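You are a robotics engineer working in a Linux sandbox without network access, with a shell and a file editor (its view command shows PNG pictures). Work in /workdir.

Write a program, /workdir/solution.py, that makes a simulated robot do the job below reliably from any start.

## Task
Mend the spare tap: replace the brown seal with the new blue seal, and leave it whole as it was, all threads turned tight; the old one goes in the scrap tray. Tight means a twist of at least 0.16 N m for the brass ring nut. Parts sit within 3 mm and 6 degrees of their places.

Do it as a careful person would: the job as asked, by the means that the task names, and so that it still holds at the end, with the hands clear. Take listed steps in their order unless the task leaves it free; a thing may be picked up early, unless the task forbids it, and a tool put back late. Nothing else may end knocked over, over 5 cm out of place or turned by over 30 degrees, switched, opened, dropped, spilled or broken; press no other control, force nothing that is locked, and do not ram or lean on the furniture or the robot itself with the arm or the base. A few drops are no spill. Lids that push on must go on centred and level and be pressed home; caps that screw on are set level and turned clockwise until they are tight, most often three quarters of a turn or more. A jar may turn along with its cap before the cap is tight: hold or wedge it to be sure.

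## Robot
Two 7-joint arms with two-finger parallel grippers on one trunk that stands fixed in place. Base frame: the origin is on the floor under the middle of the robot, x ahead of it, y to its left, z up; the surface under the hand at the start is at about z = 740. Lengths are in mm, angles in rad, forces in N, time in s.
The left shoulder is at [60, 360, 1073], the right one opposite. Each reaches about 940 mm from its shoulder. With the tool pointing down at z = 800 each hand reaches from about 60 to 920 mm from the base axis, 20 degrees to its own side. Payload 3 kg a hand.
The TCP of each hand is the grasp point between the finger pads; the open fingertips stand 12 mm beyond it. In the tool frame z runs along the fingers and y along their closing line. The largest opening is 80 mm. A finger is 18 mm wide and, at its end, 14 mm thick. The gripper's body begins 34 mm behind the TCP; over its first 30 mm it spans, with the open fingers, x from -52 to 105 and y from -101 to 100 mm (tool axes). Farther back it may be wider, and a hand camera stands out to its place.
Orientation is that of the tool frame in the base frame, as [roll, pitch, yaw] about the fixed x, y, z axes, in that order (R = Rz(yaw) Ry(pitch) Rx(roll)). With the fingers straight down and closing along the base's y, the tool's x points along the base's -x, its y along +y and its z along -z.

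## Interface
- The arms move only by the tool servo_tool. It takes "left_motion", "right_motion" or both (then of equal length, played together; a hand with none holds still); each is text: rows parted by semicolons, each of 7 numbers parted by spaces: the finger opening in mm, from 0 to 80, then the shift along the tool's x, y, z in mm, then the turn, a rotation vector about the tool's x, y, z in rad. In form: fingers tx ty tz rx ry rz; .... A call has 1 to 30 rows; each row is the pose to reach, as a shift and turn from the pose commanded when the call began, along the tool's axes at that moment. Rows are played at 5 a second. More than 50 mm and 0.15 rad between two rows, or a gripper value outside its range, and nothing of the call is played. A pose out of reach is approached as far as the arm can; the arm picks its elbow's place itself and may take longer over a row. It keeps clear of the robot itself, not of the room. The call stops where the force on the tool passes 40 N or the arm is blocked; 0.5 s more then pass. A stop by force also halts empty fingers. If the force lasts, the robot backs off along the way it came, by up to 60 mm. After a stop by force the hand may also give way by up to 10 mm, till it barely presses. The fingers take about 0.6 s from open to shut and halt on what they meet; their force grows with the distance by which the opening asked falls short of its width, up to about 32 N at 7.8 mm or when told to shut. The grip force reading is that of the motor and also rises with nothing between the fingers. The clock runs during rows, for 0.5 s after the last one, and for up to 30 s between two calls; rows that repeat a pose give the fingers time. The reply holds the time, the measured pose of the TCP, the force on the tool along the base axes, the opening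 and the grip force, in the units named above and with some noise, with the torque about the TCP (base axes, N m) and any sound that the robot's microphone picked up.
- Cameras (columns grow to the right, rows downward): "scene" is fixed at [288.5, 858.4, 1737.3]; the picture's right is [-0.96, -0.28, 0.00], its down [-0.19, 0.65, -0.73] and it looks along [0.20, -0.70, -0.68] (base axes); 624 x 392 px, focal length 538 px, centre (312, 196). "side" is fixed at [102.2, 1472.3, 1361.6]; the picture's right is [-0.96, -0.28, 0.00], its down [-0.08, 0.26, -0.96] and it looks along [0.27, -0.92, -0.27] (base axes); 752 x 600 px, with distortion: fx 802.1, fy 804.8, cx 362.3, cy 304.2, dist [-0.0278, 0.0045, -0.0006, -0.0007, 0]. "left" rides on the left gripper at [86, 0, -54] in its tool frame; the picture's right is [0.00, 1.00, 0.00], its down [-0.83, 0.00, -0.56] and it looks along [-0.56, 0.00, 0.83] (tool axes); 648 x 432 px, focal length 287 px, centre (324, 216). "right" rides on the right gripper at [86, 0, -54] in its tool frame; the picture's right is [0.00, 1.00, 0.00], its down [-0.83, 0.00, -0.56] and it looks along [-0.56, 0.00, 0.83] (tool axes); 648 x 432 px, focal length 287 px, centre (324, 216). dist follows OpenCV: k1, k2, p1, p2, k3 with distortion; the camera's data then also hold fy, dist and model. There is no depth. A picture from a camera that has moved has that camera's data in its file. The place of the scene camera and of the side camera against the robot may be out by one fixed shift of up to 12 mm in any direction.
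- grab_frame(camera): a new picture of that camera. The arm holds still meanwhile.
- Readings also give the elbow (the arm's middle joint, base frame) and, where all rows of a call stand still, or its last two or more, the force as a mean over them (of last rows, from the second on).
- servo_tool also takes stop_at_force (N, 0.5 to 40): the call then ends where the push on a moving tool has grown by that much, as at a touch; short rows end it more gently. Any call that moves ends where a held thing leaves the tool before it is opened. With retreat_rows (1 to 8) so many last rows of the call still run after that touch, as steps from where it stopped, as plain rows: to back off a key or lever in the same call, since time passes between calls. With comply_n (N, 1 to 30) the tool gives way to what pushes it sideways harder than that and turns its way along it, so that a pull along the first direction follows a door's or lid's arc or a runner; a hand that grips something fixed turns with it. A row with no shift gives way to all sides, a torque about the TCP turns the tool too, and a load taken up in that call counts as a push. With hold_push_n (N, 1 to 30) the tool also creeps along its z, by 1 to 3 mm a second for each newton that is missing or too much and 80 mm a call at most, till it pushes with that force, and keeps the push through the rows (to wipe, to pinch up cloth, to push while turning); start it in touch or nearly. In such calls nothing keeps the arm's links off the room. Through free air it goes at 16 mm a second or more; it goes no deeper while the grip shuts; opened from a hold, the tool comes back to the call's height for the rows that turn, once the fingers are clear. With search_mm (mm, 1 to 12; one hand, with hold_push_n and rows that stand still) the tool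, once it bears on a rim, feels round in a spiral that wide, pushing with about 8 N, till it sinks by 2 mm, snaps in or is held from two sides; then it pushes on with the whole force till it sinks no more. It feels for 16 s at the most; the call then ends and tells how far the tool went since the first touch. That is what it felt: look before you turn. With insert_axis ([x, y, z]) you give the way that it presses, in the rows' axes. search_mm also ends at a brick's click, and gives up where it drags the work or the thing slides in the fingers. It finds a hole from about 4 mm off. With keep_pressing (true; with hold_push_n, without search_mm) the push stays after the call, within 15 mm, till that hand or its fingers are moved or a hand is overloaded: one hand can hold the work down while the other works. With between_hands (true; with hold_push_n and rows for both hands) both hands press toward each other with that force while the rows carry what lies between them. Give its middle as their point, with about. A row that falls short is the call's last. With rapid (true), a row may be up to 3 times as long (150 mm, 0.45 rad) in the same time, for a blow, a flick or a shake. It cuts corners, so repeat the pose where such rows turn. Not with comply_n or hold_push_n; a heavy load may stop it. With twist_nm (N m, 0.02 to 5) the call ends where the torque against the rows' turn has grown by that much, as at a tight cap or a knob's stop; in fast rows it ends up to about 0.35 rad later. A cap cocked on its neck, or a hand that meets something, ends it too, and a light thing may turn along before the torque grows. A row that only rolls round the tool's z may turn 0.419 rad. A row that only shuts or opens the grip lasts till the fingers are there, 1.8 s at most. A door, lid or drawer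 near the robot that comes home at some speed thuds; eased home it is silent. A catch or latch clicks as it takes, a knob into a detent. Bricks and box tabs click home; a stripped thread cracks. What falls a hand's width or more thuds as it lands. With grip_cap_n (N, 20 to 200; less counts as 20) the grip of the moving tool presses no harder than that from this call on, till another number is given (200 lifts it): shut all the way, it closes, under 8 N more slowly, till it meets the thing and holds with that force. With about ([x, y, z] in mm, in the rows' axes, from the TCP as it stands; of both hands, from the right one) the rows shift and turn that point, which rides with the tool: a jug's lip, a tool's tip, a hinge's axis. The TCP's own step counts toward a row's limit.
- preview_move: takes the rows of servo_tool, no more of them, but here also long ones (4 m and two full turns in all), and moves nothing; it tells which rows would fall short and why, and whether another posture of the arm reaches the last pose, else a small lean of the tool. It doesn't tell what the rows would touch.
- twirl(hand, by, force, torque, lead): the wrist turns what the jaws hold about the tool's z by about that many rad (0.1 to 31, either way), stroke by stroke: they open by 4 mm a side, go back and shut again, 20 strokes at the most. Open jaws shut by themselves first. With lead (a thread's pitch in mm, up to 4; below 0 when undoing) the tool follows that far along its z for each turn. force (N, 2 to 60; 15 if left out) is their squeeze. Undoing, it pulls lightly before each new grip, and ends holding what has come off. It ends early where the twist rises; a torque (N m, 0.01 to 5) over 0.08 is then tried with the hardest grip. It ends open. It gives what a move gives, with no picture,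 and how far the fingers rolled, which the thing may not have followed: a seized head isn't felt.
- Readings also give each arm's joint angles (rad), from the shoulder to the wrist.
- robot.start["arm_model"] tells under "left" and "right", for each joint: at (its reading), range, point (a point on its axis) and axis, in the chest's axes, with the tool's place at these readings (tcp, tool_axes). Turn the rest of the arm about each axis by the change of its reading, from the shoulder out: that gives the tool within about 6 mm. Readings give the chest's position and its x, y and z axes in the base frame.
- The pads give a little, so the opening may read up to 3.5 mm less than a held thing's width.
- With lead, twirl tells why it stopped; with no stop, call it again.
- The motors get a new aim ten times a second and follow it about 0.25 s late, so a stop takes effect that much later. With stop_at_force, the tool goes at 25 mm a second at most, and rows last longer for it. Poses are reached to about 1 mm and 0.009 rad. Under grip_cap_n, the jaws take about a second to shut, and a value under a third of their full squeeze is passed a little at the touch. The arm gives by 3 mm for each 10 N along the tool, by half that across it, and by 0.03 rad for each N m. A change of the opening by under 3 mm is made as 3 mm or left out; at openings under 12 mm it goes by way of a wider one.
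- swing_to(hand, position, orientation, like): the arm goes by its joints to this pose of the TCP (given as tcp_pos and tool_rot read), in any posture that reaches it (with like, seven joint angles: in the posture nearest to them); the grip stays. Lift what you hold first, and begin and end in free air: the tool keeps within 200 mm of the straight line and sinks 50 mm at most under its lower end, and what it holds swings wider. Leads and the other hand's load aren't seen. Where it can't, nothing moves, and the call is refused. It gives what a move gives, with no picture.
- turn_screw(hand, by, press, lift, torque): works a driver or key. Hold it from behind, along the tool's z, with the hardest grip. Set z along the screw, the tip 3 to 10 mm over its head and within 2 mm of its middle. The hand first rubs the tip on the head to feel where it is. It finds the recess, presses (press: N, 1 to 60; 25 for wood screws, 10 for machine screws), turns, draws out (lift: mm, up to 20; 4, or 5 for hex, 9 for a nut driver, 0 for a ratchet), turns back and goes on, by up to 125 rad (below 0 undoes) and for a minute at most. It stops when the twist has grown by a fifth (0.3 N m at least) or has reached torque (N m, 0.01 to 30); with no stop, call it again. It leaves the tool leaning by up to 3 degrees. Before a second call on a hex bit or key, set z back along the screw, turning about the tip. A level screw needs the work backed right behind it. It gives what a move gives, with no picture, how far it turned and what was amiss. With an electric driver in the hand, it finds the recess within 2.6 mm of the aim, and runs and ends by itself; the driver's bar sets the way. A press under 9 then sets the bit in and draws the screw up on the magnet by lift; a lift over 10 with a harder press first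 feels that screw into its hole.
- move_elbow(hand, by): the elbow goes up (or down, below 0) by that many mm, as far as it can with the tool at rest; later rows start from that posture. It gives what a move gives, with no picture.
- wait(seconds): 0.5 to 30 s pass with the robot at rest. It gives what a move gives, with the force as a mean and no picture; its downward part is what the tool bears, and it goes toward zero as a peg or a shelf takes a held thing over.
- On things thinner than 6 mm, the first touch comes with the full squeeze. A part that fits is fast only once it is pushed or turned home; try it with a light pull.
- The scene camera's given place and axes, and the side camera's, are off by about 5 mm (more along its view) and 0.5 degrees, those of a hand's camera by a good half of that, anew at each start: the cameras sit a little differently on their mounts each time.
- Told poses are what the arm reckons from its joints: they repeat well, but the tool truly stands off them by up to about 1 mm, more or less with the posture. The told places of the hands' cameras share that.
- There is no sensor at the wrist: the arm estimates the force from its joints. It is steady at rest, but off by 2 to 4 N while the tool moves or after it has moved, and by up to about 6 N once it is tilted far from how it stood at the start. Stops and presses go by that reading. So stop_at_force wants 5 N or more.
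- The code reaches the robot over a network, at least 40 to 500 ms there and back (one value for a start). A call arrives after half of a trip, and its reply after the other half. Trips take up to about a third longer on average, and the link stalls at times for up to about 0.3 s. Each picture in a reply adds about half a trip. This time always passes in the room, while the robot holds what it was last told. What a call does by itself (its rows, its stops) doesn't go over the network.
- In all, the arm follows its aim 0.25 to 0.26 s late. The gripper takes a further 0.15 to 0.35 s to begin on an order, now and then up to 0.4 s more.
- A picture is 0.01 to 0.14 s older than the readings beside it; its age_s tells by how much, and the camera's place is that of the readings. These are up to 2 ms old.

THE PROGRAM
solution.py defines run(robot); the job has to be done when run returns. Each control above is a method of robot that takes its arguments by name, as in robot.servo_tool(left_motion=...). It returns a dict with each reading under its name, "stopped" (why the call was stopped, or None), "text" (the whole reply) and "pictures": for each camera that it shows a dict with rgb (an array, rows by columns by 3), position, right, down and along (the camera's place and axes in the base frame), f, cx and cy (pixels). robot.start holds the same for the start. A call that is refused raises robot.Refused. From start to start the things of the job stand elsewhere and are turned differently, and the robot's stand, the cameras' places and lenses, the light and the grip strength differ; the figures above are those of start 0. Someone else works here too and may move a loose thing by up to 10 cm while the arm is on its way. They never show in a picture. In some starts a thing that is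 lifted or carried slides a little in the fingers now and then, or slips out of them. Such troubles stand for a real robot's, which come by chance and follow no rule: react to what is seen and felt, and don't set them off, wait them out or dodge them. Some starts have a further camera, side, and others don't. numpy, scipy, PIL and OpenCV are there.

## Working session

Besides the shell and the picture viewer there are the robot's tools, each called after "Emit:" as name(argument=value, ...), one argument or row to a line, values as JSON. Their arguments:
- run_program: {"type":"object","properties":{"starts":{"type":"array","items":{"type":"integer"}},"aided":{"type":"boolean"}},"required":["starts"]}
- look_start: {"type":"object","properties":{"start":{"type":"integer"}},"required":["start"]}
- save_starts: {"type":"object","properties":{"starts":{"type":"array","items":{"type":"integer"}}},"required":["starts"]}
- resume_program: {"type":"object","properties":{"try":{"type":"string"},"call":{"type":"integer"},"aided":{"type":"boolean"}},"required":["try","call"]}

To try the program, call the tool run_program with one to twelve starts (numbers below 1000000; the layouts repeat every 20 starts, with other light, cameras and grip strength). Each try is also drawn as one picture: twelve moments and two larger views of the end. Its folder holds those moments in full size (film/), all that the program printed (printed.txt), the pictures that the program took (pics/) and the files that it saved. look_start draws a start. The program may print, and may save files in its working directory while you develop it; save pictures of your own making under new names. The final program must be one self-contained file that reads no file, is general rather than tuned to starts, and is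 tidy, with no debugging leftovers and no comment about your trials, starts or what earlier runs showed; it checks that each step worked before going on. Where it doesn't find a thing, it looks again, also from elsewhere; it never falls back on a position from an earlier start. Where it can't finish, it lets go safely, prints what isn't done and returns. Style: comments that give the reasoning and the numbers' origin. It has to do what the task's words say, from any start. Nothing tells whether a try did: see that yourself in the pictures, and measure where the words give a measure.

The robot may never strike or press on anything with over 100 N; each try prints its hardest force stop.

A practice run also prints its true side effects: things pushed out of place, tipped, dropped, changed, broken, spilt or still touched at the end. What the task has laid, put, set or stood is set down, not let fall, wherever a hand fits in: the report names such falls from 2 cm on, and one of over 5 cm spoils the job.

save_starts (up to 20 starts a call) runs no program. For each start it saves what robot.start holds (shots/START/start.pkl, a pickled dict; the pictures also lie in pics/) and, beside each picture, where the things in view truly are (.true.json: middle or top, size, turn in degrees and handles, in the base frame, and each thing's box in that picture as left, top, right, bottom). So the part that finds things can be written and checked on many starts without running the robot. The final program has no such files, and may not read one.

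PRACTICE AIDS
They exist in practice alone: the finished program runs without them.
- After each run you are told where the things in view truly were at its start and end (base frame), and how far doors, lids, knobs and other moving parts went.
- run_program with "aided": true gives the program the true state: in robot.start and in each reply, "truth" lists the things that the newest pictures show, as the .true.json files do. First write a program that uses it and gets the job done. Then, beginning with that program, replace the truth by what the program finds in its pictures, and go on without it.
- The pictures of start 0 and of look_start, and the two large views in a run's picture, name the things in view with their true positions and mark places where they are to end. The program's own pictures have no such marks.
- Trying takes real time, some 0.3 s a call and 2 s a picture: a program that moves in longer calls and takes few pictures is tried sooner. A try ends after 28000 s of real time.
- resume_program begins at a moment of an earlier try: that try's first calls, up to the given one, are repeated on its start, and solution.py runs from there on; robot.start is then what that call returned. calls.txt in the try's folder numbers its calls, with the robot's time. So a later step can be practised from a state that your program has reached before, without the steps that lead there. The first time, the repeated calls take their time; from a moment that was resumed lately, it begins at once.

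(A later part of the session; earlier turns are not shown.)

```bash
cd /workdir && cat src/c_find.py src/d_hand.py
```

```text
def confirm(view, shape, belief, spread, along=np.eye(3), trust=1.5):
    """The believed pose, unless the picture clearly speaks for another one within spread.

    Dead reckoning from the last grip is finer than a fit (about 1 mm and 2 degrees), so it is
    kept while the fit stays within trust (mm, and twice as many degrees) of it.
    """
    near = fit([view], shape, belief, np.minimum(spread, 1), along)
    wide = fit([view], shape, belief, spread, along)
    seen = wide if wide.score > near.score + 0.06 else near
    turn = np.degrees(Rotation.from_matrix(seen.frame @ belief.frame.T).magnitude())
    if seen.score < SEEN or max(np.linalg.norm(seen.base - belief.base), turn / 2) < trust:
        return belief._replace(score=seen.score)
    return seen


def best(poses, least=SEEN):
    return max((pose for pose in poses if pose and pose.score > least),
               key=lambda pose: pose.score, default=None)


def with_heading(views, part, pose, spread=180):
    """The pose, spun so that the part's lever or tube lies on the edges in the views."""
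    spun = fit(views, Shape([], part.shape.rods), pose, (0, 0, 0, 0, 0, spread))
    return pose._replace(frame=spun.frame)


def circle(radius, count=36):
    angles = np.arange(count) * 2 * np.pi / count
    return radius * np.c_[np.cos(angles), np.sin(angles), np.zeros(count)]


def has_colour(view, part, pose):
    """Blue over red is about 0.3 on brass, wood and the old seal, 0.9 on chrome and white
    plastic and over 5 on the new seal; the limits leave room for a camera's colour cast."""
    face = pose.base + (circle(part.face[0]) + part.face[1] * UP) @ pose.frame.T
    if view.shows(face).mean() < 0.6:
        return False
    red, _, blue = view.colour(face)
    low, high = {'brown': (0, 0.62), 'grey': (0.55, 1.6), 'blue': (2, np.inf)}[part.colour]
    return low <= blue / (red + 1) < high


def tints(view):
    """Masks of the red and the blue pixels; the green terms keep orange wood out of the red."""
    red, green, blue = np.moveaxis(cv2.GaussianBlur(view.rgb, (0, 0), 0.7), 2, 0)
    total = red + green + blue + 30
    return ((red - 1.5 * green - np.maximum(green - blue, 0)) / total > 0.07,
            (blue - red) / total > 0.14)


def blobs(mask, least):
    """The pixels (column, row) of each patch of a mask with at least so many."""
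    count, labels, stats, _ = cv2.connectedComponentsWithStats(mask.astype(np.uint8))
    return [np.argwhere(labels == k)[:, ::-1] for k in range(1, count) if stats[k, 4] >= least]


def new_edges(view, before):
    """Mask of the edges that an earlier view from the same pose lacks; shadows are too soft to
    count. The arm misses that pose by a pixel or two, which moves the bench but not the fingers."""
    pixels = np.dstack(np.indices(view.rgb.shape[:2])[::-1])
    old = cv2.dilate(before.edges(FINE), np.ones((3, 3)))
    bench = 2 * sample(old, before.project(view.on_level(pixels, TABLE)))
    fingers = 0.6 * cv2.dilate(old, np.ones((7, 7)))
    mask = view.edges(FINE)[..., 2] > np.maximum(bench, fingers)[..., 2] + EDGE_FLOOR ** 2 / 2
    return ndimage.binary_opening(mask, np.ones((2, 2)))


def patches(mask, least):
    """The middles of the groups of at least so many pixels that lie close together in a mask."""
    groups = [blob[mask[blob[:, 1], blob[:, 0]] > 0]
              for blob in blobs(cv2.dilate(mask, np.ones((9, 9))), least)]
    return [group.mean(0) for group in groups if len(group) >= least]


def find_handle(view, z):
    """The handle with its underside at height z, by the half red, half blue dot on its top."""
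    top = z + HANDLE.face[1]
    reds, blues = ([(view.on_level(blob.mean(0), top), len(blob)) for blob in blobs(mask, 6)]
                   for mask in tints(view))
    # The halves' middles lie 5 apart, and the lever points square to the line between them.
    guesses = [Pose(at_height((red + blue) / 2, z), level(heading_of(red - blue) - 90))
               for red, red_area in reds for blue, blue_area in blues
               if 2.5 < apart(red, blue) < 9 and 0.25 < red_area / blue_area < 4]
    # The distance is left free while fitting, as an uncalibrated camera may be 8 off along its view.
    rays = [Rotation.align_vectors([guess.base + HANDLE.face[1] * UP - view.eye], [UP])[0]
            for guess in guesses]
    pose = best(fit([view], Shape(HANDLE.shape.circles), guess, (2, 2, 8, 0, 0, 0), ray.as_matrix())
                for guess, ray in zip(guesses, rays))
    return pose and pose._replace(
        base=at_height(view.on_level(view.project(pose.base + HANDLE.face[1] * UP), top), z))


def postures(part):
    """The ways in which a part may have come to lie, in groups, the likeliest first: the shape
    that it then shows, its frame, and the three turns that a fit has to allow for."""
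    def all_round(shape, roll, pitch, turns):
        return [(shape, frame, turns) for frame in Rotation.from_euler(
            'ZYX', [(heading, pitch, roll) for heading in range(0, 360, 30)], True).as_matrix()]

    ends = [(Shape(shape.circles), roll) for shape, roll in ((part.shape, 0), (part.below, 180))
            if shape]
    if part is SPOUT:
        # It stands on the rim of its sleeve and on its nozzle, one of which may be on the block.
        yield all_round(part.shape, 0, 17, (5, 3, 15))
        yield [each for pitch in (0, 30) for each in all_round(part.shape, 0, pitch, (10, 8, 15))]
    else:
        yield [all_round(shape, roll, 0, (5, 5, 0))[0] for shape, roll in ends]
    if part.beside:
        # On its side, a lever or tube dips by about 6 degrees to touch the table.
        sides = [(90, 6), (-90, 6)] if part.shape.rods else [(90, 0)]
        yield [each for side in sides for each in all_round(part.beside, *side, (3, 15, 3))]
    # Propped on something, it may lean by any angle.
    yield [each for shape, roll in ends for lean in (25, 55)
           for each in all_round(shape, roll + lean, 0, (15, 15, 0))]


def looks(part, pose):
    """The shape that a part shows from above in this pose."""
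    if part.beside and pose.lean > 70:
        return part.beside if pose.lean < 110 else part.below
    return part.shape


def find_lying(views, part, middle, spread, along, allowed):
    """The best fit of a part in any posture, with its middle within spread of a point."""
    def accept(pose):
        likely = pose.lean > 70 or any(has_colour(view, part, pose) for view in views)
        return likely and allowed(pose)

    found = Pose(middle)
    for group in postures(part):
        for shape, frame, turns in group:
            guess = Pose(middle - part.face[1] / 2 * frame[:, 2], frame)
            pose = fit(views, shape, guess, (*spread, *turns), along, frame, accept)
            if pose and pose.score > found.score - 0.15:
                if part.shape.rods and not shape.rods:
                    pose = with_heading(views, part, pose)
                pose = fit(views, looks(part, pose), pose, (2, 2, 2, 3, 3, 3), accept=accept)
                found = pose if pose and pose.score > found.score else found
        if found.score > PLAIN:
            break
    return found


def overhang(part):
    """How far the middle of a part's length is from its axis."""
    return max((end[0] for _, end, _ in part.shape.rods), default=0) / 2


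def sight_box(view, point, reach):
    """The middle, spread and axes of a search round a line of sight. One view does not tell
    whether a thing lies on the table or on the block, so the search spans both heights."""
    middle = view.on_level(view.project(point), TABLE + 28)
    ray = view.eye - middle
    return middle, (reach, reach, 24), np.c_[np.eye(3)[:, :2], ray / ray[2]]


def find_from_afar(view, part, place, allowed):
    """The likeliest pose of a part that has been sighted at a place."""
    box = sight_box(view, place, 25 + 1.3 * overhang(part))
    return best([find_lying([view], part, *box, allowed)], GLIMPSED)


def settled(pose, floor):
    """A pose that is nearly flat on a level face, made exact."""
    if pose.lean > ASKEW / 2 or abs(floor - pose.base[2]) > 5:
        return pose
    return Pose(at_height(pose.base, floor), level(pose.heading), pose.score)


def find_on_post(views, part, foot, top):
    """A part on an upright post, anywhere from its foot to its top, or hanging askew on its rim."""
    def accept(pose):
        return (pose.base[2] > foot[2] - 3 and pose.lean < 60
                and all(has_colour(view, part, pose) for view in views))

    span = (top - foot[2]) / 2
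    upright = fit(views, Shape(part.shape.circles), Pose(foot + span * UP), (1, 1, span, 4, 4, 0),
                  accept=accept)
    if upright and part.shape.rods:
        upright = with_heading(views, part, upright)
    if upright and upright.score > PLAIN:
        return upright
    rim = at_height(foot, min(top, max(POST_TOP, foot[2])) + part.face[1] / 2)
    return best([upright, find_lying(views, part, rim, (12, 12, 12), np.eye(3), accept)],
                GLIMPSED if part is NEW_SEAL else SEEN)


def find_tray(view):
    """The middle of the red patch that has the tray's size, or None."""
    for blob in sorted(blobs(tints(view)[0], 800), key=len, reverse=True):
        rim = view.on_level(blob, TRAY_RIM)[:, :2].astype(np.float32)
        middle, sides, _ = cv2.minAreaRect(rim)
        if np.allclose(sorted(sides), TRAY_SIZE, atol=16):
            return np.array([*middle, TRAY_FLOOR])
    return None


def clutter(view, spot):
    """The share of the table round a spot that shows edges stronger than wood grain."""
    points = spot + np.vstack([circle(radius, 2 * radius) for radius in range(5, 56, 5)])
    strength = sample(view.edges(COARSE), view.project(points))[:, 2]
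    return np.mean((strength > EDGE_FLOOR ** 2) | ~view.shows(points))


def calibrate(views, shift, guess):
    """The tap's axis and the camera's mount error, from views of the handle from several sides.

    A mount error turns with the hand and the handle does not, which tells the two apart.
    """
    dot = HANDLE.face[1] * UP
    sightings = [(view, find_handle(view, HANDLE.seat)) for view in views]
    sightings = [(view, view.project(pose.base + dot)) for view, pose in sightings
                 if pose and apart(pose.base, guess) < 25]
    if len(sightings) < len(views) - 2:
        raise Trouble('the handle cannot be made out from all sides')

    def misses(values):
        for view, _ in sightings:
            view.place(shift, values[2:])
        point = np.array([*values[:2], HANDLE.seat]) + dot
        pixels = [(view.project(point) - pixel) / 0.7 for view, pixel in sightings]
        # The task puts the mount error at about 3 mm (more along the view) and a quarter degree.
        return np.r_[np.concatenate(pixels), values[2:] / [2.5, 2.5, 5, 0.004, 0.004, 0.004]]

    values = least_squares(misses, np.r_[guess[:2], np.zeros(6)], x_scale=[1] * 5 + [0.003] * 3).x
    return np.array([*values[:2], 0.0]), values[2:]


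# --------------------------------------------------------------------------
# Motion: absolute moves on top of servo_tool's relative rows.
# --------------------------------------------------------------------------

FINGERS_DOWN = np.diag([-1.0, 1.0, -1.0])
CAMERA = np.array([86.2, 0.0, -54.0])           # in the tool frame, from the task
CAMERA_LOOKS = np.array([-0.562, 0.0, 0.827])
AT_TCP = np.zeros(3)
MID_YAW = 72                                    # the right wrist turns from about -110 to 255
LOST_TOUCH = 'left the tool'                    # in the reason why a call stopped
REACH = 780                                     # from above the shoulder, with the fingers down
EASY_YAWS = -95, 150                            # from the arm's heading; beyond, the elbow swings out


def attitude(yaw, roll, tilt):
    """Tool axes. The fingers close along the heading yaw + 90 and the camera stands toward
    yaw + 180; a positive tilt raises the camera and points the fingers that way."""
    return Rotation.from_euler('ZXY', [yaw, roll, tilt], degrees=True).as_matrix() @ FINGERS_DOWN


class Hand:
    """One arm. aim and angles (yaw, roll, tilt) track the pose that it was last told."""

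    def __init__(self, robot, side):
        self.robot, self.side, self.reply = robot, side, robot.start
        self.shoulder = np.array([60.0, 360.0 if side == 'left' else -360.0, 0.0])
        self.opening = min(self.gap, 80.0)
        self.load = None                # (part, its pose in the tool frame)
        self.widths = ()                # what the grip may read while the part is in it
        self.snaps = 0
        self.shifts, self.mount = [], np.zeros(6)
        self.angles = np.zeros(3)
        self.adopt()

    def reading(self, name):
        return np.array(self.reply[f'{self.side}_{name}'], float)

    @property
    def at(self):
        return self.reading('tcp_pos')

    @property
    def axes(self):
        return Rotation.from_euler('xyz', self.reading('tool_rot')).as_matrix()

    @property
    def gap(self):
        return float(self.reading('finger_gap'))

    @property
    def shift(self):
        return np.median(self.shifts, axis=0)

    @property
    def held(self):
        """Where the part in the fingers is now."""
        pose = self.load[1]
        return Pose(self.at + self.axes @ pose.base, self.axes @ pose.frame, pose.score)

    def azimuth(self, point):
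        return heading_of(point - self.shoulder)

    def easy_yaws(self, point, yaws):
        """Those of these yaws that the wrist takes at a point without the elbow's help."""
        low, high = self.azimuth(point) + np.array(EASY_YAWS)
        yaws = [nearest_turn(yaw, (low + high) / 2) for yaw in yaws]
        return [yaw for yaw in yaws if low <= yaw <= high]

    def within(self, point, reach):
        """The point, drawn in toward the shoulder as far as needed."""
        way = (point - self.shoulder) * FLAT
        return point - way * max(0, 1 - reach / np.linalg.norm(way))

    def hold(self, part, pose):
        """Note a part's pose in the fingers; they centre it along their closing line."""
        base = self.axes.T @ (pose.base - self.at)
        if part is not SPOUT:
            base[1] = 0
        self.load = part, Pose(base, self.axes.T @ pose.frame, pose.score)
        self.widths = (part.width, SQUASHED) if part in SEALS else (self.gap,)

    def centred(self, point):
        """A point, shifted level onto the middle between the fingers."""
        closing = self.axes[:, 1] * FLAT
        return point + closing * ((self.at - point) @ closing)

    def measured_angles(self):
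        """The yaw is counted on past half a turn, so that the wrist never winds up."""
        angles = Rotation.from_matrix(self.axes @ FINGERS_DOWN).as_euler('ZXY', degrees=True)
        angles[0] = nearest_turn(angles[0], self.angles[0])
        return angles

    def adopt(self):
        """After a stop, or a call that moves by itself, the arm is told to stay where it is."""
        self.aim, self.angles = self.at, self.measured_angles()

    def call(self, tool, **arguments):
        """Call the robot, listen, and notice a lost load; tells why it stopped, or ''."""
        try:
            self.reply = getattr(self.robot, tool)(**arguments)
        except self.robot.Refused as refusal:
            raise Trouble(f'the robot refused a move ({refusal})') from refusal
        self.snaps += any('snap' in line for line in self.reply['text'].splitlines()
                          if line.startswith('heard'))
        stopped = self.reply['stopped'] or ''
        if LOST_TOUCH in stopped:
            self.adopt()
        if self.load and (LOST_TOUCH in stopped or self.gap < 10):
            # A seal also loses touch for a moment as it squashes. Shutting anew tells which it was.
            load, self.load = self.load, None
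            self.fingers(0)
            self.load = load
            if not any(abs(self.gap - width) < 3 for width in self.widths):
                slip, self.load = Slip(load[0], self.held), None
                raise slip
        return stopped

    def play(self, rows, **options):
        text = '; '.join(' '.join(f'{value:.4f}' for value in (self.opening, *row)) for row in rows)
        return self.call('servo_tool', **{f'{self.side}_motion': text}, **options)

    def go(self, target=None, yaw=None, roll=None, tilt=None, point=AT_TCP, step=35, turn=7.5,
           rest=0, **options):
        """Take a point of the tool straight to a target; False if the move was stopped.

        step and turn are per row, within the limits of 50 mm and 0.15 rad. A call has at most
        22 rows of motion, which keeps its rotation vectors under half a turn.
        """
        def aimed():
            return self.aim + attitude(*self.angles) @ point

        target = aimed() if target is None else target
        goal = np.array([old if new is None else new
                         for old, new in zip(self.angles, (yaw, roll, tilt))])
        while True:
            axes, way, swing = attitude(*self.angles), target - aimed(), goal - self.angles
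            count = int(np.ceil(max(np.linalg.norm(way) / step, np.linalg.norm(swing) / turn, 1)))
            shares = np.arange(1, min(count, 22) + 1) / count
            angles = [self.angles + swing * share for share in shares]
            places = [aimed() + way * share - attitude(*each) @ point
                      for share, each in zip(shares, angles)]
            rows = [[*axes.T @ (place - self.aim),
                     *Rotation.from_matrix(axes.T @ attitude(*each)).as_rotvec()]
                    for place, each in zip(places, angles)]
            stopped = self.play(rows + rows[-1:] * rest, **options)
            if LOST_TOUCH in stopped:
                continue
            if stopped:
                if 'stop_at_force' in options and np.linalg.norm(swing) < 1 < np.linalg.norm(way):
                    self.aim = self.aim + unit(way) * ((self.at - self.aim) @ unit(way))
                else:
                    self.adopt()
                return False
            self.aim, self.angles = places[-1], angles[-1]
            if count <= 22:
                return True

    def travel(self, target=None, yaw=None, roll=None, tilt=None, **options):
        """A move through free air, which has to arrive."""
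        if not self.go(target, yaw, roll, tilt, **options):
            raise Trouble(f'the {self.side} hand met something on its way')
        miss, askew = self.at - self.aim, self.measured_angles() - self.angles
        if np.linalg.norm(miss) > 8 or np.abs(askew).max() > 4:
            self.adopt()
            raise Trouble(f'the {self.side} hand cannot reach its goal')
        # The arm scatters by about 0.7 mm and 0.3 degrees; the rest is drift in the tracking.
        self.aim = self.aim + miss * max(0, 1 - 0.7 / (np.linalg.norm(miss) + 1e-6))
        self.angles = self.angles + askew - np.clip(askew, -0.3, 0.3)

    def rise(self, z):
        if self.aim[2] < z:
            self.go(at_height(self.aim, z), step=20)

    def feel(self, z, enough=None, force=6, step=3):
        """Go up or down toward z until a touch, and tell the height reached.

        The force estimate jumps by a few N in motion, so a touch short of `enough` only
        counts once it has been felt twice in the same place.
        """
        enough, way = z if enough is None else enough, np.sign(z - self.aim[2])
        for _ in range(6):
            before = self.at[2]
            if (self.go(at_height(self.aim, z), step=step, stop_at_force=force)
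                    or way * (self.at[2] - enough) >= 0 or abs(self.at[2] - before) < 1.5):
                break
        return self.at[2]

    def search(self, push):
        """Let the arm feel round for the hole that the held part has just missed."""
        self.play([np.zeros(6)] * 5, hold_push_n=push, search_mm=4)
        self.adopt()

    def fingers(self, opening):
        """Open (letting go) or shut the fingers, and tell the gap."""
        self.opening = opening
        if opening:
            self.load = None
        self.go(rest=2)
        return self.gap

    def view(self):
        """A picture. The told camera place and the TCP readings differ by a fixed shift."""
        picture = self.robot.grab_frame(camera=self.side)['pictures'][self.side]
        self.shifts.append(np.array(picture['position']) - self.at - self.axes @ CAMERA)
        return View(picture, self.shift, self.mount)

    def look_at(self, target, distance, yaw, tilt=0):
        self.travel(target, yaw, 0, tilt, point=CAMERA + distance * CAMERA_LOOKS, turn=6, step=25)
        return self.view()

    def look_down(self, place, yaw):
        """A wide view from 250 over the table, as near to a place as is easy to reach."""
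        self.rise(CLEAR)
        self.travel(at_height(self.within(place, REACH - 80), TABLE + 250), yaw, 0, 22)
        return self.view()

    def look_round(self, target, turn=0):
        """Two slanting views from either side of the arm, with the fingers above the stem."""
        self.rise(CLEAR)
        height, views = max(target[2] + 150, STEM_TOP + 95) - target[2], []
        for side in (turn - 55, turn + 55):
            eye = target + height * (UP - 0.6 * toward(self.azimuth(target) + side))
            eye = self.within(eye, REACH - 80)
            slant = np.degrees(np.arcsin(-CAMERA_LOOKS[0]) - np.arctan2(apart(eye, target), height))
            self.travel(eye, heading_of(target - eye), 0, slant, point=CAMERA, turn=6, step=25)
            views.append(self.view())
        return views

    def check_load(self):
        """See whether the held part has slid: a few mm, or a few degrees about the pads."""
        part = self.load[0]
        if self.gap < part.width - 5:           # a squashed seal is no circle
            return
        view, belief, along = self.view(), self.held, level(self.angles[0])
        if part is SPOUT:
            # It turns in the pads at a light touch, but it fills the picture.
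            seen = fit([view], HELD_SPOUT, belief, (4, 1.5, 6, 2, 8, 0), along)
            if seen.score < SEEN:
                seen = best(fit([view], HELD_SPOUT, belief.turned(self.at, angle * along[:, 1]),
                                (4, 1.5, 6, 2, 8, 0), along) for angle in (-8, 8, 16, 24, 32))
            self.hold(part, seen or belief)
        else:
            spread = (4, 1.5, 6, 2, 8, 8 if part.shape.rods else 0)
            self.hold(part, confirm(view, part.shape, belief, spread, along))

    def carry(self, target, heading=None, **options):
        """Take the held part's underside to a target, upright."""
        self.travel(target, *self.righting(heading), point=self.load[1].base, **options)

    def lower(self, z, enough=None, force=6):
        """Feel the held part's underside down toward z, and tell the height that it reached."""
        depth = self.at[2] - self.held.base[2]
        return self.feel(z + depth, (z if enough is None else enough) + depth, force) - depth

    def righting(self, heading=None):
        """The yaw, roll and tilt that set the held part upright, and toward a heading if given."""
        pose = self.load[1]
        x, y, z = FINGERS_DOWN @ pose.axis
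        roll, tilt = np.degrees([np.arctan2(y, np.hypot(x, z)), np.arctan2(-x, z)])
        if heading is None:
            return self.angles[0], roll, tilt
        yaw = heading - heading_of(attitude(0, roll, tilt) @ pose.frame[:, 0])
        return nearest_turn(yaw, MID_YAW), roll, tilt
```

```bash
cd /workdir && sed -n 1,400p src/e_job.py
```

```text
# --------------------------------------------------------------------------
# The job.
# --------------------------------------------------------------------------

ATTEMPTS = 8
LEFT_REST = np.array([480.0, 380.0, 1080.0])
LOOKOUTS = [(620, -130), (620, 60), (600, -330), (450, -100)]    # at 1100, they cover the bench
# Parts are laid out in rows before the tap and to its right, far end first: the handle comes off
# first, and its lever needs the room. 75 between them lets the open fingers in.
PARKING = [(x, y) for x in (-150, -240) for y in (-320, -245, -170, -95)]
HANDOVER = [(-250, y) for y in (60, -10, 130, 200)]
CLEARING = [(-320, -260), (-320, -340)]     # with room all round, to set a toppled part upright
OVERVIEWS = [(-190, -280), (-190, 60)]      # from 430 over these, the camera sees the whole bench
PARKING_YAW = 90
PEG_HEADING = 200           # on the peg the spout points away from the tap and the leaflet
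SEAL_TILT = 60              # leaning so, the hand passes the stem and reaches the foot of the post
ANY_YAW = range(0, 360, 15)


def grip_on(part, pose):
    """Where to take a part from above, and the yaws from which the work can go on.

    The fingers close along a level diameter, with the camera on the side that the top leans to.
    They take a toppled handle or spout by the rim of its underside, clear of the lever or tube.
    """
    if part is SPOUT and pose.lean < TOPPLED:
        return pose.at(TUBE_GRIP, 0, part.hold), [pose.heading]
    if part is HANDLE and pose.lean < TOPPLED:
        return pose.at(0, 0, part.hold), [pose.heading + 180]
    if pose.lean < ASKEW:
        return pose.at(0, 0, part.hold), ANY_YAW
    grip = pose.at(0, 0, -1 if part.shape.rods else part.face[1] / 2)
    if pose.lean < 180 - TOPPLED:
        return grip, [heading_of(pose.axis) + 180]
    return grip, [pose.heading + 90, pose.heading - 90] if part.shape.rods else ANY_YAW


def both_ways(yaws):
    return [yaw + turn for turn in (0, 180) for yaw in yaws]


def stands(part, pose):
    """Whether a part can be taken as for mounting it. The spout always tips onto its nozzle."""
    if part is SPOUT:
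        return pose.lean < TOPPLED and abs(np.degrees(pose.frame[2, 1])) < ASKEW
    return pose.lean < ASKEW / 2


class Job:
    def __init__(self, robot):
        self.left, self.right = Hand(robot, 'left'), Hand(robot, 'right')
        self.tap = self.peg = None          # the post's axis at z = 0; the pose of the peg's plate
        self.home = {}                      # by name: each part's pose on the finished tap
        self.where = {}                     # by name: where each part is, or was last
        self.lost = {NEW_SEAL.name}         # the parts that have to be looked for
        self.spots = []                     # free places on the table
        self.clearing = self.tray = None
        self.overviews = []                 # of the bench as it was, to tell where a part has fallen
        self.setbacks = 0                   # each one changes the side from which to look and grip

    # ---- Looking round ----

    def survey(self):
        """Find the tap, calibrate the right camera on its handle, and find room for the parts."""
        self.left.travel(LEFT_REST, 0, 0, 20)
        hand = self.right
        hand.opening = 70
        for place in LOOKOUTS:
            hand.rise(CLEAR)
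            hand.travel(np.array([*place, 1100.0]), 0, 0, 20)
            views = [hand.view()]
            handle = find_handle(views[0], HANDLE.seat)
            if handle:
                break
        else:
            raise Trouble('the tap is not to be seen')
        dot = handle.base + HANDLE.face[1] * UP
        views += [hand.look_at(dot, distance, yaw) for yaw, distance in ((0, 200), (0, 150), (180, 150))]
        self.tap, hand.mount = calibrate(views, hand.shift, dot)
        lever = with_heading(views, HANDLE, Pose(at_height(self.tap, HANDLE.seat))).heading
        # Two more views, the last as near as a held part, settle the error along the line of sight.
        for height in (70, 8):
            hand.travel(at_height(self.tap, dot[2] + height), nearest_turn(lever + 180, MID_YAW))
            views.append(hand.view())
        self.tap, hand.mount = calibrate(views, hand.shift, dot)
        for part in (HANDLE, DOME, NUT, SLIP_RING, SPOUT, OLD_SEAL):
            pose = Pose(at_height(self.tap, part.seat))
            self.home[part.name] = with_heading(views[:4], part, pose) if part.shape.rods else pose
        self.where = {**self.home, NEW_SEAL.name: Pose(at_height(self.tap - [150, -50, 0], RAILS))}
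        self.home[NEW_SEAL.name] = self.home[OLD_SEAL.name]

        self.overviews = [self.overview(offset) for offset in OVERVIEWS]
        self.clearing = self.free_spots(hand, CLEARING)[0][0]
        self.spots, view = self.free_spots(hand, PARKING)
        self.find_peg([*views[:2], view])

    def find_peg(self, views):
        """The peg stands beside the block, in line with it. It is wood on wood, so it is found by
        its plate, and then measured from close by and from three sides."""
        hand, bench = self.right, self.home[HANDLE.name].frame
        guess = Pose(at_height(self.tap + bench @ [180, 80, 0], TABLE), bench)
        for reach in (50, 150):
            rough = fit(views, PEG, guess, (reach, reach, 0, 0, 0, 8))
            hand.opening = 78
            views = [hand.look_at(at_height(rough.base, PEG_TOP), 190, yaw) for yaw in (0, 90, 180)]
            self.peg = fit(views, PEG, rough, (6, 6, 0, 0, 0, 4))
            if self.peg.score > 0.2:
                return
        raise Trouble('the peg for the spout is not to be seen')

    def on_tap(self, pose):
        return apart(pose.base, self.tap) < 28 and pose.base[2] > BLOCK_TOP + 5

    def on_peg(self, pose):
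        return apart(pose.base, self.peg.base) < 12 and pose.base[2] > PEG_PLATE - 5

    def overview(self, offset):
        hand = self.right
        hand.opening = 78
        hand.rise(CLEAR)
        eye = at_height(hand.within(self.tap + [*offset, 0], REACH - 220), TABLE + 430)
        hand.travel(eye, 0, 0, 26, point=CAMERA)
        return hand.view()

    def locate(self, part):
        """Where a part is; it is looked for if it has been out of sight or has slipped."""
        if part.name in self.lost:
            self.clear_away(self.left)
            pose = self.look_on_posts(part)
            if not pose or pose.score < PLAIN:
                pose = best([pose, self.look_on_bench(part)], GLIMPSED)
            if not pose:
                raise Trouble(f'the {part.name} is not to be seen')
            self.where[part.name] = pose
            self.lost.discard(part.name)
        return self.where[part.name]

    def look_on_posts(self, part):
        """A part that was last over the tap or the peg may have fallen onto it."""
        self.right.opening = 78
        posts = [(at_height(self.tap, part.seat), STEM_TOP)]
        if part is SPOUT:
            posts.append((at_height(self.peg.base, PEG_PLATE), PEG_TOP))
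        return best((find_on_post(
            self.right.look_round(at_height(foot, top - 30), 30 * (self.setbacks % 3)), part, foot, top)
            for foot, top in posts if apart(foot, self.where[part.name].base) < 80), GLIMPSED)

    def sightings(self, part):
        """Patches on the bench that may be a part, each with the overview that shows it."""
        for k in np.roll(range(len(OVERVIEWS)), self.setbacks + (part is NEW_SEAL)):
            view = self.overview(OVERVIEWS[k])
            mask = tints(view)[1] if part is NEW_SEAL else new_edges(view, self.overviews[k])
            unknown = mask.astype(np.uint8)
            for *top, radius in self.bodies(part):
                ends = view.project([top, top - 25 * UP]).astype(int)
                cv2.line(unknown, *ends, 0, int(2 * (radius + 3) * view.focal / (view.eye - top)[2]))
            # The smallest part, a seal, marks about 300 pixels.
            places = [view.on_level(pixel, TABLE + 15) for pixel in patches(unknown, 130)]
            for place in sorted(places, key=partial(apart, self.where[part.name].base))[:3]:
                yield place, view, KDTree(np.argwhere(mask)[:, ::-1])

    def look_on_bench(self, part):
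        """Find a part's posture from above a patch, and measure it from two sides."""
        hand, found = self.right, None
        for place, overview, marks in self.sightings(part):
            def allowed(pose):
                points = pose.base + outline(looks(part, pose), pose, overview.eye)[0]
                return (np.mean(marks.query(overview.project(points))[0] < 4) > 0.6
                        and apart(np.array(self.bodies(part))[:, :3], pose.base).min() > 15)

            view = hand.look_down(place, hand.azimuth(place) + 80 * (self.setbacks % 2))
            rough = find_from_afar(view, part, place, allowed)
            if rough:
                middle = rough.at(0, 0, part.face[1] / 2)
                views = hand.look_round(middle, 30 * (self.setbacks % 3))
                found = best([found, find_lying(views, part, *sight_box(view, middle, 10), allowed)])
                if found and found.score > PLAIN:
                    break
        if not found:
            return None
        floors = [TABLE, RAILS, BLOCK_TOP]
        if self.tray is not None and apart(found.base, self.tray) < 50:
            floors = [TRAY_FLOOR]
        return settled(found, min(floors, key=lambda z: abs(z - found.base[2])))

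    def bodies(self, part):
        """The post, the peg and all other parts as upright discs: x, y, top and radius."""
        discs = [(*at_height(self.tap, z), 29) for z in (STEM_TOP, POST_TOP, POST_TOP - 28)]
        discs.append((*at_height(self.peg.base, PEG_TOP), 20))
        for other in (HANDLE, DOME, NUT, SLIP_RING, SPOUT, OLD_SEAL):
            pose = self.where[other.name]
            if other is not part and other.name not in self.lost:
                discs.append((*pose.base + other.face[1] * UP, 29))
                for start, end, _ in other.shape.rods:
                    discs += [(*pose.at(*point) + 10 * UP, 12)
                              for point in np.linspace(start, np.multiply(end, [1.3, 1, 1]), 8)]
        return discs

    def obstacles(self, part):
        """What a hand has to miss on its way down: these and the block."""
        bench = Pose(at_height(self.tap, BLOCK_TOP), self.home[HANDLE.name].frame)
        block = [(*bench.at(x, y, 0), 2)
                 for x in np.linspace(-73, 73, 13) for y in np.linspace(-50, 50, 9)]
        return np.array(block + self.bodies(part))

    def best_yaw(self, hand, part, grip, yaws):
        """Of these yaws, one that is easy to take and keeps the hand 12 clear of everything."""
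        half, preferred = part.width / 2 + 10, PARKING_YAW - 60 * (self.setbacks % 3)
        # Fingertips, knuckles, palm, the box behind it and the camera: tool x from and to,
        # half width in tool y, and height of the underside over the TCP.
        body = [(-9, 9, half + 14, -12), (-12, 12, half + 26, 8), (-31, 31, 100, 34),
                (-52, -20, 18, 44), (20, 106, 15, 51)]
        discs = self.obstacles(part)

        def room(yaw):
            x, y, _ = ((discs[:, :3] - grip) @ attitude(yaw, 0, 0)).T
            return min(np.min(np.hypot(x - np.clip(x, back, front), np.maximum(abs(y) - side, 0))
                              - discs[:, 3], where=discs[:, 2] > grip[2] + low - 4, initial=12)
                       for back, front, side, low in body)

        return max(hand.easy_yaws(grip, yaws),
                   key=lambda yaw: room(yaw) - 0.001 * abs(yaw - preferred))

    # ---- Taking and laying down ----

    def clear_away(self, hand):
        """Make room for the other hand."""
        hand.rise(CLEAR)
        if hand is self.left and apart(hand.at, LEFT_REST) > 10:
            hand.travel(LEFT_REST, 0, 0, 20)
        elif hand is self.right:
            hand.travel(at_height(self.tap + [-130, -280, 0], CLEAR + 35), 30, 0, 0)

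    def fetch(self, part, hand):
        """Get a part upright into the hand and up to the travelling height, from wherever it is."""
        for _ in range(ATTEMPTS):
            pose = self.locate(part)
            if part is SPOUT and (self.on_tap(pose) or self.on_peg(pose)):
                return self.lift_spout(pose)
            grip, yaws = grip_on(part, pose)
            if self.on_tap(pose):
                self.draw_off(part, pose)
                if pose.lean < ASKEW and part not in SEALS:
                    return None
                self.put_aside(self.right)
            elif apart(grip, hand.shoulder) > REACH:
                self.move_aside(self.left if hand is self.right else self.right, part, pose)
            elif stands(part, pose) and hand.easy_yaws(grip, yaws):
                return self.lift_spout(pose) if part is SPOUT else self.pick_up(hand, part, pose)
            elif pose.lean > 70 and self.ready_to_turn(part, pose):
                self.turn_up(part, pose)
            else:
                self.move_aside(hand, part, pose)
        raise Trouble(f'the {part.name} cannot be set upright')

    def grasp(self, hand, part, pose, z, width=None, leeway=3):
        """Go down to z with open fingers, shut them, and check by their gap what they hold."""
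        self.lost.add(part.name)
        if hand.feel(z, force=8) > z + leeway:
            raise Trouble(f'the fingers met something on their way to the {part.name}')
        opening, gap = hand.opening, hand.fingers(0)
        widths = (part.width, SQUASHED) if part in SEALS else (width or part.width,)
        if min(abs(gap - width) for width in widths) > leeway:
            hand.fingers(opening)
            raise Trouble(f'the fingers closed to {gap:.0f}, which is not the {part.name}')
        hand.hold(part, pose)

    def hover(self, hand, part, grip, yaw, opening):
        """Bring the open hand over a part, with the other hand out of the way."""
        self.clear_away(self.left if hand is self.right else self.right)
        self.lost.add(part.name)
        hand.opening = opening
        hand.rise(CLEAR)
        hand.travel(at_height(grip, CLEAR), yaw, 0, 0)

    def pick_up(self, hand, part, pose):
        """Take a part that lies flat. It may have been moved, so look again just before."""
        grip, yaws = grip_on(part, pose)
        self.hover(hand, part, grip, self.best_yaw(hand, part, grip, yaws), part.width + 20)
        hand.travel(grip + 50 * UP)
        view = hand.view()
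        seen = best([fit([view], part.shape, pose, (14, 14, 0, 0, 0, 10 if part.shape.rods else 0),
                         accept=partial(has_colour, view, part))])
        if not seen:
            raise Trouble(f'the {part.name} is no longer where it was')
        if apart(seen.base, pose.base) > 1.5 or part is HANDLE:
            pose = seen
        grip = pose.at(0, 0, part.hold)
        hand.travel(grip + 24 * UP)
        self.grasp(hand, part, pose, grip[2])
        hand.rise(CLEAR)

    # ---- Parts that have fallen ----

    def turning_yaw(self):
        """At this yaw the hand leans both ways over the clearing, with the elbow at ease."""
        return self.right.azimuth(self.clearing) - 70

    def ready_to_turn(self, part, pose):
        grip, yaws = grip_on(part, pose)
        return (apart(grip, self.clearing) < 50 + overhang(part)
                and min(abs(nearest_turn(yaw - self.turning_yaw(), 0)) for yaw in yaws) < 25)

    def move_aside(self, hand, part, pose):
        """Take a part as it lies, and put it down where there is room, facing the right way."""
        grip, yaws = grip_on(part, pose)
        yaw = self.best_yaw(hand, part, grip, both_ways(yaws))
        width = SLEEVE if part is SPOUT and pose.lean > TOPPLED else part.width
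        self.hover(hand, part, grip, yaw, width + 20)
        hand.travel(grip + 40 * UP)
        self.grasp(hand, part, pose, max(grip[2], TABLE + 14), width, leeway=6)
        self.put_aside(hand)

    def put_aside(self, hand):
        """Lower the held part onto bare table, however it is held, and let it settle."""
        part = hand.load[0]
        hand.rise(CLEAR)
        if hand is self.right and part is not OLD_SEAL:
            facing = any(abs(nearest_turn(yaw - hand.angles[0], 0)) < 90
                         for yaw in grip_on(part, hand.held)[1])
            spot, yaw = self.clearing, self.turning_yaw() + (0 if facing else 180)
        else:
            spot = self.free_spots(hand, HANDOVER)[0][0]
            yaw = hand.azimuth(spot) + 30
        hand.travel(at_height(spot, CLEAR), yaw, 0, 0)
        hand.travel(at_height(spot + hand.at - hand.held.at(overhang(part), 0, 0), TABLE + 90))
        hand.feel(TABLE + 14)
        self.where[part.name] = hand.held
        hand.fingers(78)
        hand.rise(CLEAR)

    def turn_up(self, part, pose):
        """Turn a part a quarter toward upright: take it leaning one way, lay it leaning the other.

        Over a table the hand can lean by 30 toward its camera and by 56 away from it.
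        """
        hand = self.right
        grip, yaws = grip_on(part, pose)
        yaw = min((nearest_turn(yaw, self.turning_yaw()) for yaw in yaws),
                  key=lambda yaw: abs(yaw - self.turning_yaw()))
        # Taken near the fingertips, so that they do not reach the table before it.
        grip = grip - 5 * attitude(yaw, 0, -30)[:, 2]
        width = SLEEVE if part is SPOUT else part.width
        self.hover(hand, part, grip, yaw, width + 20)
        hand.travel(grip + 40 * UP, tilt=-30)
        self.grasp(hand, part, pose, max(grip[2], TABLE + 17), width, leeway=4)
        hand.rise(TABLE + 65)
        # The last turn may fall short, as the part then rights itself; that lets the hand go lower.
        tilt, lowest = (56, 21) if pose.lean > 135 else (50, 17)
        hand.travel(tilt=tilt, turn=5)
        hand.feel(TABLE + lowest)
        self.where[part.name] = hand.held
        hand.fingers(78)
        hand.go(hand.aim + 45 * toward(yaw) + 5 * UP, step=8)
        hand.rise(CLEAR)

    def tap_yaw(self):
        """With this yaw the fingers close square to the spout, and so stay clear of its tube."""
        return nearest_turn(self.home[SPOUT.name].heading, MID_YAW)

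    def draw_off(self, part, pose):
        """Take a part off the post with the right hand, straight from above."""
        hand, (grip, yaws) = self.right, grip_on(part, pose)
        if part in SEALS:
            grip = pose.at(0, 0, 4)             # deep, as it will sag on leaving the stem
        # Lower than this, the palm would come down on the stem.
        grip[2] = max(grip[2], STEM_TOP - 33)
        yaw = self.tap_yaw() if yaws is ANY_YAW else self.best_yaw(hand, part, grip, both_ways(yaws))
        self.hover(hand, part, grip, yaw, part.width + 20)
        hand.travel(grip + 20 * UP)
        self.grasp(hand, part, pose, grip[2])
        if part is NUT:
            self.unscrew()
        elif part in (HANDLE, DOME) and pose.base[2] < part.seat + 1 and not pose.score:
            # The fingers have centred on a part that is fast: that places the axis best of all.
            self.tap = hand.centred(self.tap)
        if hand.held.base[2] < STEM_TOP and part not in SEALS:
            hand.go(hand.aim + (STEM_TOP + 4 - hand.held.base[2]) * UP, step=5)
        hand.rise(CLEAR)

    def unscrew(self):
        """Turn the nut back in strokes, rising with its thread, until a light pull lifts it."""
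        hand, (first, last) = self.right, (-60, 220)
        for _ in range(8):
            hand.go(hand.aim + PITCH * (last - hand.angles[0]) / 360 * UP, yaw=last)
            z = hand.aim[2]
            if hand.feel(z + 9, force=8) > z + 6:
                return
            hand.go(at_height(hand.aim, z))
            nut = Pose(at_height(self.tap, hand.held.base[2]))
            hand.fingers(NUT.width + 20)
            hand.travel(at_height(self.tap, z), first, 0, 0)
            self.grasp(hand, NUT, nut, z)
        hand.fingers(NUT.width + 20)
        raise Trouble('the ring nut does not come free')

    def free_spots(self, hand, offsets):
        """These places beside the tap, with those first where a picture shows bare table."""
```

```bash
cd /workdir && sed -n 400,740p src/e_job.py
```

```text
        """These places beside the tap, with those first where a picture shows bare table."""
        spots = [at_height(self.tap + [x, y, 0], TABLE) for x, y in offsets]
        view = hand.look_down(np.mean(spots, axis=0), 0)
        return sorted(spots, key=lambda spot: clutter(view, spot) > 0.03), view

    def park(self):
        """Set the part that the right hand holds on the first free parking spot."""
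        hand, part = self.right, self.right.load[0]
        taken = np.array([pose.base for name, pose in self.where.items() if name != part.name])
        for spot in self.spots:
            if apart(taken, spot).min() > 60:
                hand.rise(CLEAR)
                hand.travel(at_height(spot, CLEAR), PARKING_YAW)
                if self.lay(hand, spot):
                    return
        raise Trouble(f'there is no free place for the {part.name}')

    def lay(self, hand, spot, opening=None):
        """Lower the held part onto a spot and let go, unless it meets something well above."""
        hand.check_load()
        hand.carry(spot + 25 * UP)
        if hand.lower(spot[2] - 3, spot[2] + 3) > spot[2] + 9:
            return False
        pose = Pose(at_height(hand.held.base, spot[2]), level(hand.held.heading))
        self.release(hand, hand.load[0], pose, opening)
        return True

    def release(self, hand, part, pose, opening=None):
        self.where[part.name] = pose
        self.lost.discard(part.name)
        hand.fingers(opening or part.width + 20)
        hand.rise(CLEAR)

    def take_off(self, part):
        self.fetch(part, self.right)
        if part is SPOUT:
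            self.hang_spout(at_height(self.peg.base, PEG_PLATE), PEG_TOP, PEG_END, PEG_HEADING)
        else:
            self.park()

    # ---- Putting parts back ----

    def thread_on(self, foot, top, enough, heading=None):
        """Lower the held part over a post that ends at top, until its underside is below enough.

        The holes have under 1 mm of play, about as much as the arm's own error, so a part often
        lands on the rim first; the arm's spiral search then finds the way in.
        """
        hand = self.right
        for _ in range(3):
            hand.check_load()
            hand.carry(at_height(foot, top + 6), heading)
            if apart(hand.held.base, foot) > 0.6:
                hand.adopt()
                hand.carry(at_height(foot, top + 6), heading)
            for _ in range(3):
                if hand.lower(foot[2] - 6, enough) > enough:
                    hand.check_load()
                if hand.held.base[2] <= enough:
                    return
                before = hand.at[2]
                hand.search(8)
                if hand.held.base[2] <= enough:
                    return
                if hand.at[2] > before - 1.5:
                    break
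            hand.go(hand.aim + (top + 6 - hand.held.base[2]) * UP, step=6)
        raise Trouble(f'the {hand.load[0].name} does not go on')

    def put_on(self, part):
        hand, home = self.right, self.home[part.name]
        self.fetch(part, hand)
        snaps = hand.snaps
        heading = home.heading if part is HANDLE else None
        hand.travel(at_height(self.tap, CLEAR), nearest_turn(home.heading + 180, MID_YAW)
                    if part is HANDLE else self.tap_yaw())
        self.thread_on(at_height(self.tap, part.seat), STEM_TOP, part.seat + part.slack, heading)
        if part is NUT:
            self.tighten()
        elif part is not SLIP_RING:
            self.press_home(snaps)
        self.release(hand, part, self.seated(part))
        self.inspect(part)

    def press_home(self, snaps):
        """The dome and the handle are clips; by the task, 24 N is the most that one needs."""
        hand = self.right
        for force in (26, 32):
            hand.go(hand.aim - 20 * UP, step=1.5, stop_at_force=force)
            if hand.snaps > snaps:
                return
        raise Trouble(f'the {hand.load[0].name} did not snap home')

    def tighten(self):
        """Screw the nut down, to about twice the 0.16 N m that the task asks for."""
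        hand = self.right
        hand.load = None
        for _ in range(4):
            wrist = hand.reading('joint angles')[-1]
            stopped = hand.call('twirl', hand=hand.side, by=25, force=20, torque=0.3, lead=PITCH)
            hand.angles[0] -= np.degrees(hand.reading('joint angles')[-1] - wrist)
            hand.adopt()
            hand.opening = hand.gap
            if 'twist' in stopped:
                return
        raise Trouble('the ring nut does not get tight')

    def seated(self, part):
        return self.home[part.name]._replace(base=at_height(self.tap, part.seat))

    def inspect(self, part):
        """Check by sight that a part sits in its place; in doubt, look for it from other sides."""
        home = self.seated(part)

        def in_place(pose):
            turned = abs(nearest_turn(pose.heading - home.heading, 0)) if part is HANDLE else 0
            return (self.on_tap(pose) and max(pose.lean, turned) < 7
                    and pose.base[2] < part.seat + part.slack + 3)

        spread = (1, 1, 8, 6, 6, 8 if part.shape.rods else 0)
        seen = confirm(self.right.view(), part.shape, home, spread)
        if seen.score < GLIMPSED or not in_place(seen):
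            self.lost.add(part.name)
            if not in_place(self.locate(part)):
                raise Trouble(f'the {part.name} does not sit in its place')
        self.where[part.name] = home

    # ---- The spout ----

    def lift_spout(self, pose):
        """Take the spout by its tube, level it so that its sleeve runs free, and draw it off."""
        hand, grip = self.right, grip_on(SPOUT, pose)[0]
        self.hover(hand, SPOUT, grip, nearest_turn(pose.heading, MID_YAW), 45)
        # It may have swivelled. The tube's weight cocks the sleeve by the 2 degrees of its play.
        heading = with_heading([hand.view()], SPOUT, pose, 15).heading
        if abs(nearest_turn(heading - pose.heading, 0)) < 5:
            heading = pose.heading
        dip = max(2, -np.degrees(np.arcsin(pose.frame[2, 0])))
        pose = Pose(pose.base, leaning(heading, dip))
        grip = pose.at(TUBE_GRIP, 0, SPOUT.hold + 2)
        hand.travel(grip + 25 * UP, nearest_turn(heading, hand.angles[0]), 0, dip - 2)
        self.grasp(hand, SPOUT, pose, grip[2])
        hand.go(hand.held.base + 4 * UP, tilt=hand.righting()[2], point=hand.load[1].base)
        top = POST_TOP if self.on_tap(pose) else PEG_TOP
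        hand.go(hand.aim + (top + 6 - hand.held.base[2]) * UP, step=5)
        hand.rise(CLEAR)

    def hang_spout(self, foot, top, end, heading):
        """Lower the held spout over a post that has this end, and let go of it.

        A push of 4 N on the sleeve turns the spout in the pads, so it cannot feel for the post.
        Instead the camera looks down the sleeve and sees both, and its own error drops out.
        """
        hand = self.right
        for _ in range(ATTEMPTS):
            hand.rise(CLEAR)
            hand.carry(at_height(foot, STEM_TOP + 22), heading)
            hand.check_load()
            hand.carry(at_height(foot, top + 5), heading, step=20)
            seen = fit([hand.view()], end, Pose(at_height(foot, TABLE)), (6, 6, 0, 0, 0, 0))
            if seen.score > SEEN:
                foot = at_height(seen.base, foot[2])
            hand.carry(at_height(foot, top + 5), heading)
            hand.lower(top - 8)
            sleeve = fit([hand.view()], SPOUT.shape, hand.held, (4, 1.5, 9, 2, 9, 0), level(heading))
            if sleeve.score > SEEN and sleeve.base[2] < top - 4:
                break
        else:
            raise Trouble('the spout does not go on')
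        z = hand.lower(foot[2] - 4, foot[2] + 2)
        self.release(hand, SPOUT, Pose(at_height(foot, max(z, foot[2])), level(heading)), 45)

    def put_on_spout(self):
        home = self.seated(SPOUT)
        self.fetch(SPOUT, self.right)
        self.hang_spout(home.base, POST_TOP, POST_END, home.heading)
        self.inspect(SPOUT)

    def swing_spout_back(self):
        """Tightening the nut drags the spout round a little; shut on its tube, the fingers
        centre it where it stood."""
        hand, home = self.right, self.seated(SPOUT)
        grip = home.at(115, 0, 59)
        self.hover(hand, SPOUT, grip, nearest_turn(home.heading + 180, MID_YAW), 78)
        hand.travel(grip + 30 * UP)
        self.grasp(hand, SPOUT, home, grip[2])
        self.release(hand, SPOUT, home, 45)

    # ---- The seals ----

    def lift_old_seal(self):
        """Take the old seal off the post with the left hand; False if it is not there.

        Down on the flange the pads reach it only with a corner. That will not hold once it leaves
        the stem, squashes and sags by 10. So it is first hung on the post's rim and taken anew.
        """
        hand, yaw, axis = self.left, 105, self.tap
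        back = toward(yaw)
        self.clear_away(self.right)
        hand.opening = 76
        hand.rise(CLEAR)
        hand.travel(at_height(axis + 120 * back, CLEAR + 55), yaw, 0, 45)
        hand.travel(at_height(axis + 5 * back, CLEAR - 15), tilt=SEAL_TILT)
        # At this height the fingers' corners just clear the flange.
        hand.travel(at_height(hand.aim, OLD_SEAL.seat + 30), step=20)
        try:
            self.grasp(hand, OLD_SEAL, self.seated(OLD_SEAL), OLD_SEAL.seat + 15.5)
        except Trouble:
            return False
        # The fingers have centred on the seal: that is where this arm has the axis.
        axis = hand.centred(axis)
        hand.go(at_height(axis + 5 * back, POST_TOP + 22), step=6)
        hand.go(at_height(axis + 13 * back, POST_TOP + 22), step=4)
        hand.feel(POST_TOP + 5, POST_TOP + 20, force=5, step=2)
        hand.fingers(60)
        hung = Pose(at_height(axis + 9 * back, POST_TOP - 12), leaning(yaw, 42))
        hand.travel(at_height(hung.base, POST_TOP + 9))
        self.grasp(hand, OLD_SEAL, hung, POST_TOP - 6)
        # Leaning back by the angle at which it hangs will level it, just below the fingertips.
        to_tool = attitude(0, 0, SEAL_TILT - 42).T
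        hand.load = OLD_SEAL, Pose(to_tool @ (-18 * UP), to_tool)
        hand.go(at_height(axis + 6 * back, POST_TOP + 9), step=4)
        # From here on briskly: sagging back onto the stem, it would jump round and jam on a finger.
        hand.rise(CLEAR)
        return True

    def may_be_on_flange(self):
        """Brown on brass is easier felt than seen, but a seal that hangs on the rim shows well."""
        if apart(self.where[OLD_SEAL.name].base, self.tap) > 80:
            return False
        self.clear_away(self.left)
        pose = OLD_SEAL.name in self.lost and self.look_on_posts(OLD_SEAL)
        return not pose or pose.lean < ASKEW

    def scrap_old_seal(self):
        hand = self.left
        self.clear_away(self.right)
        self.look_for_tray()
        if not (self.may_be_on_flange() and self.lift_old_seal()):
            pose = self.locate(OLD_SEAL)
            if apart(pose.base, self.tray) < 48 and pose.base[2] < TRAY_RIM - 10:
                return
            self.fetch(OLD_SEAL, hand)
        # The tray is loose, so make sure that it is still there.
        for _ in range(3):
            hand.carry(self.tray + 110 * UP)
            seen = find_tray(hand.view())
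            if seen is not None and apart(seen, self.tray) < 15:
                break
            self.look_for_tray()
        if not self.lay(hand, self.tray, 56):
            raise Trouble('something is in the way over the scrap tray')
        if fit([hand.view()], OLD_SEAL.shape, Pose(self.tray), (20, 20, 8, 0, 0, 0)).score < GLIMPSED:
            self.lost.add(OLD_SEAL.name)
            raise Trouble('the brown seal does not show in the tray')

    def look_for_tray(self):
        near = self.tap + [50, 200, 0] if self.tray is None else self.tray
        for x, y in [(-40, 0), (-100, 100), (-100, -150), (-250, 0)]:
            tray = find_tray(self.left.look_down(near + [x, y, 0], 105))
            if tray is not None:
                self.tray = tray
                return
        raise Trouble('the scrap tray is not to be seen')

    def put_on_new_seal(self):
        """Thread the new seal on from above, then lean the hand over to take it down the post."""
        hand, pose = self.right, self.locate(NEW_SEAL)
        if self.on_tap(pose) and pose.base[2] < POST_TOP - 25:
            return                      # it has slipped, and run down the post by itself
        self.fetch(NEW_SEAL, hand)
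        hand.travel(at_height(self.tap, CLEAR), -90)
        hand.carry(at_height(self.tap, STEM_TOP + 4))
        # The grip squashes it flat, but it springs round again with the stem inside.
        hand.lower(POST_TOP + 12)
        if hand.gap < NEW_SEAL.width - 4:
            raise Trouble('the blue seal missed the stem')
        self.thread_on(at_height(self.tap, POST_TOP - 8), POST_TOP + 4, POST_TOP - 8)
        hand.lower(POST_TOP - 14)
        # The post keeps the seal level while the pads turn on it; going a little too far and
        # back takes out the drag.
        middle = hand.load[1].base + 4 * hand.load[1].axis
        for tilt in (SEAL_TILT + 8, SEAL_TILT):
            hand.go(tilt=tilt, point=middle, turn=3)
        # The rubber drags on the post with up to 10 N.
        hand.feel(NEW_SEAL.seat + 10, NEW_SEAL.seat + 17, force=15)
        self.release(hand, NEW_SEAL, self.seated(NEW_SEAL), 60)
        hand.travel(at_height(self.tap, CLEAR), tilt=0)
        self.inspect(NEW_SEAL)

    # ---- The whole ----

    def let_go(self):
        """After trouble: put down what the hands hold, open them and draw them back."""
        for hand in (self.left, self.right):
            if hand.load:
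                self.put_aside(hand)
            if hand.opening < 20:
                hand.fingers(76)
            hand.rise(CLEAR)
            # Many turns of the hand make the elbow creep sideways; at its highest it is at ease.
            hand.call('move_elbow', hand=hand.side, by=300)

    def steps(self):
        stack = (HANDLE, DOME, NUT, SLIP_RING)
        return [('find the tap', self.survey),
                *[(f'take off the {part.name}', partial(self.take_off, part))
                  for part in (*stack, SPOUT)],
                ('put the brown seal in the scrap tray', self.scrap_old_seal),
                ('put on the blue seal', self.put_on_new_seal),
                ('put on the spout', self.put_on_spout),
                *[(f'put on the {part.name}', partial(self.put_on, part)) for part in stack[::-1]],
                ('swing the spout back', self.swing_spout_back)]

    def attempt(self, name, step):
        for count in range(ATTEMPTS):
            try:
                if count:
                    self.let_go()
                step()
                return True
            except Trouble as trouble:
                print(f'Trying to {name}: {trouble}.')
                self.setbacks += 1
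                if isinstance(trouble, Slip):
                    self.where[trouble.part.name] = trouble.pose
        return False


def run(robot):
    job = Job(robot)
    steps = job.steps()
    while steps and job.attempt(*steps[0]):
        steps.pop(0)
    job.attempt('let go', job.let_go)
    if steps:
        print('Not done: ' + '; '.join(name for name, _ in steps) + '.')
    else:
        print('The tap is mended.')
```

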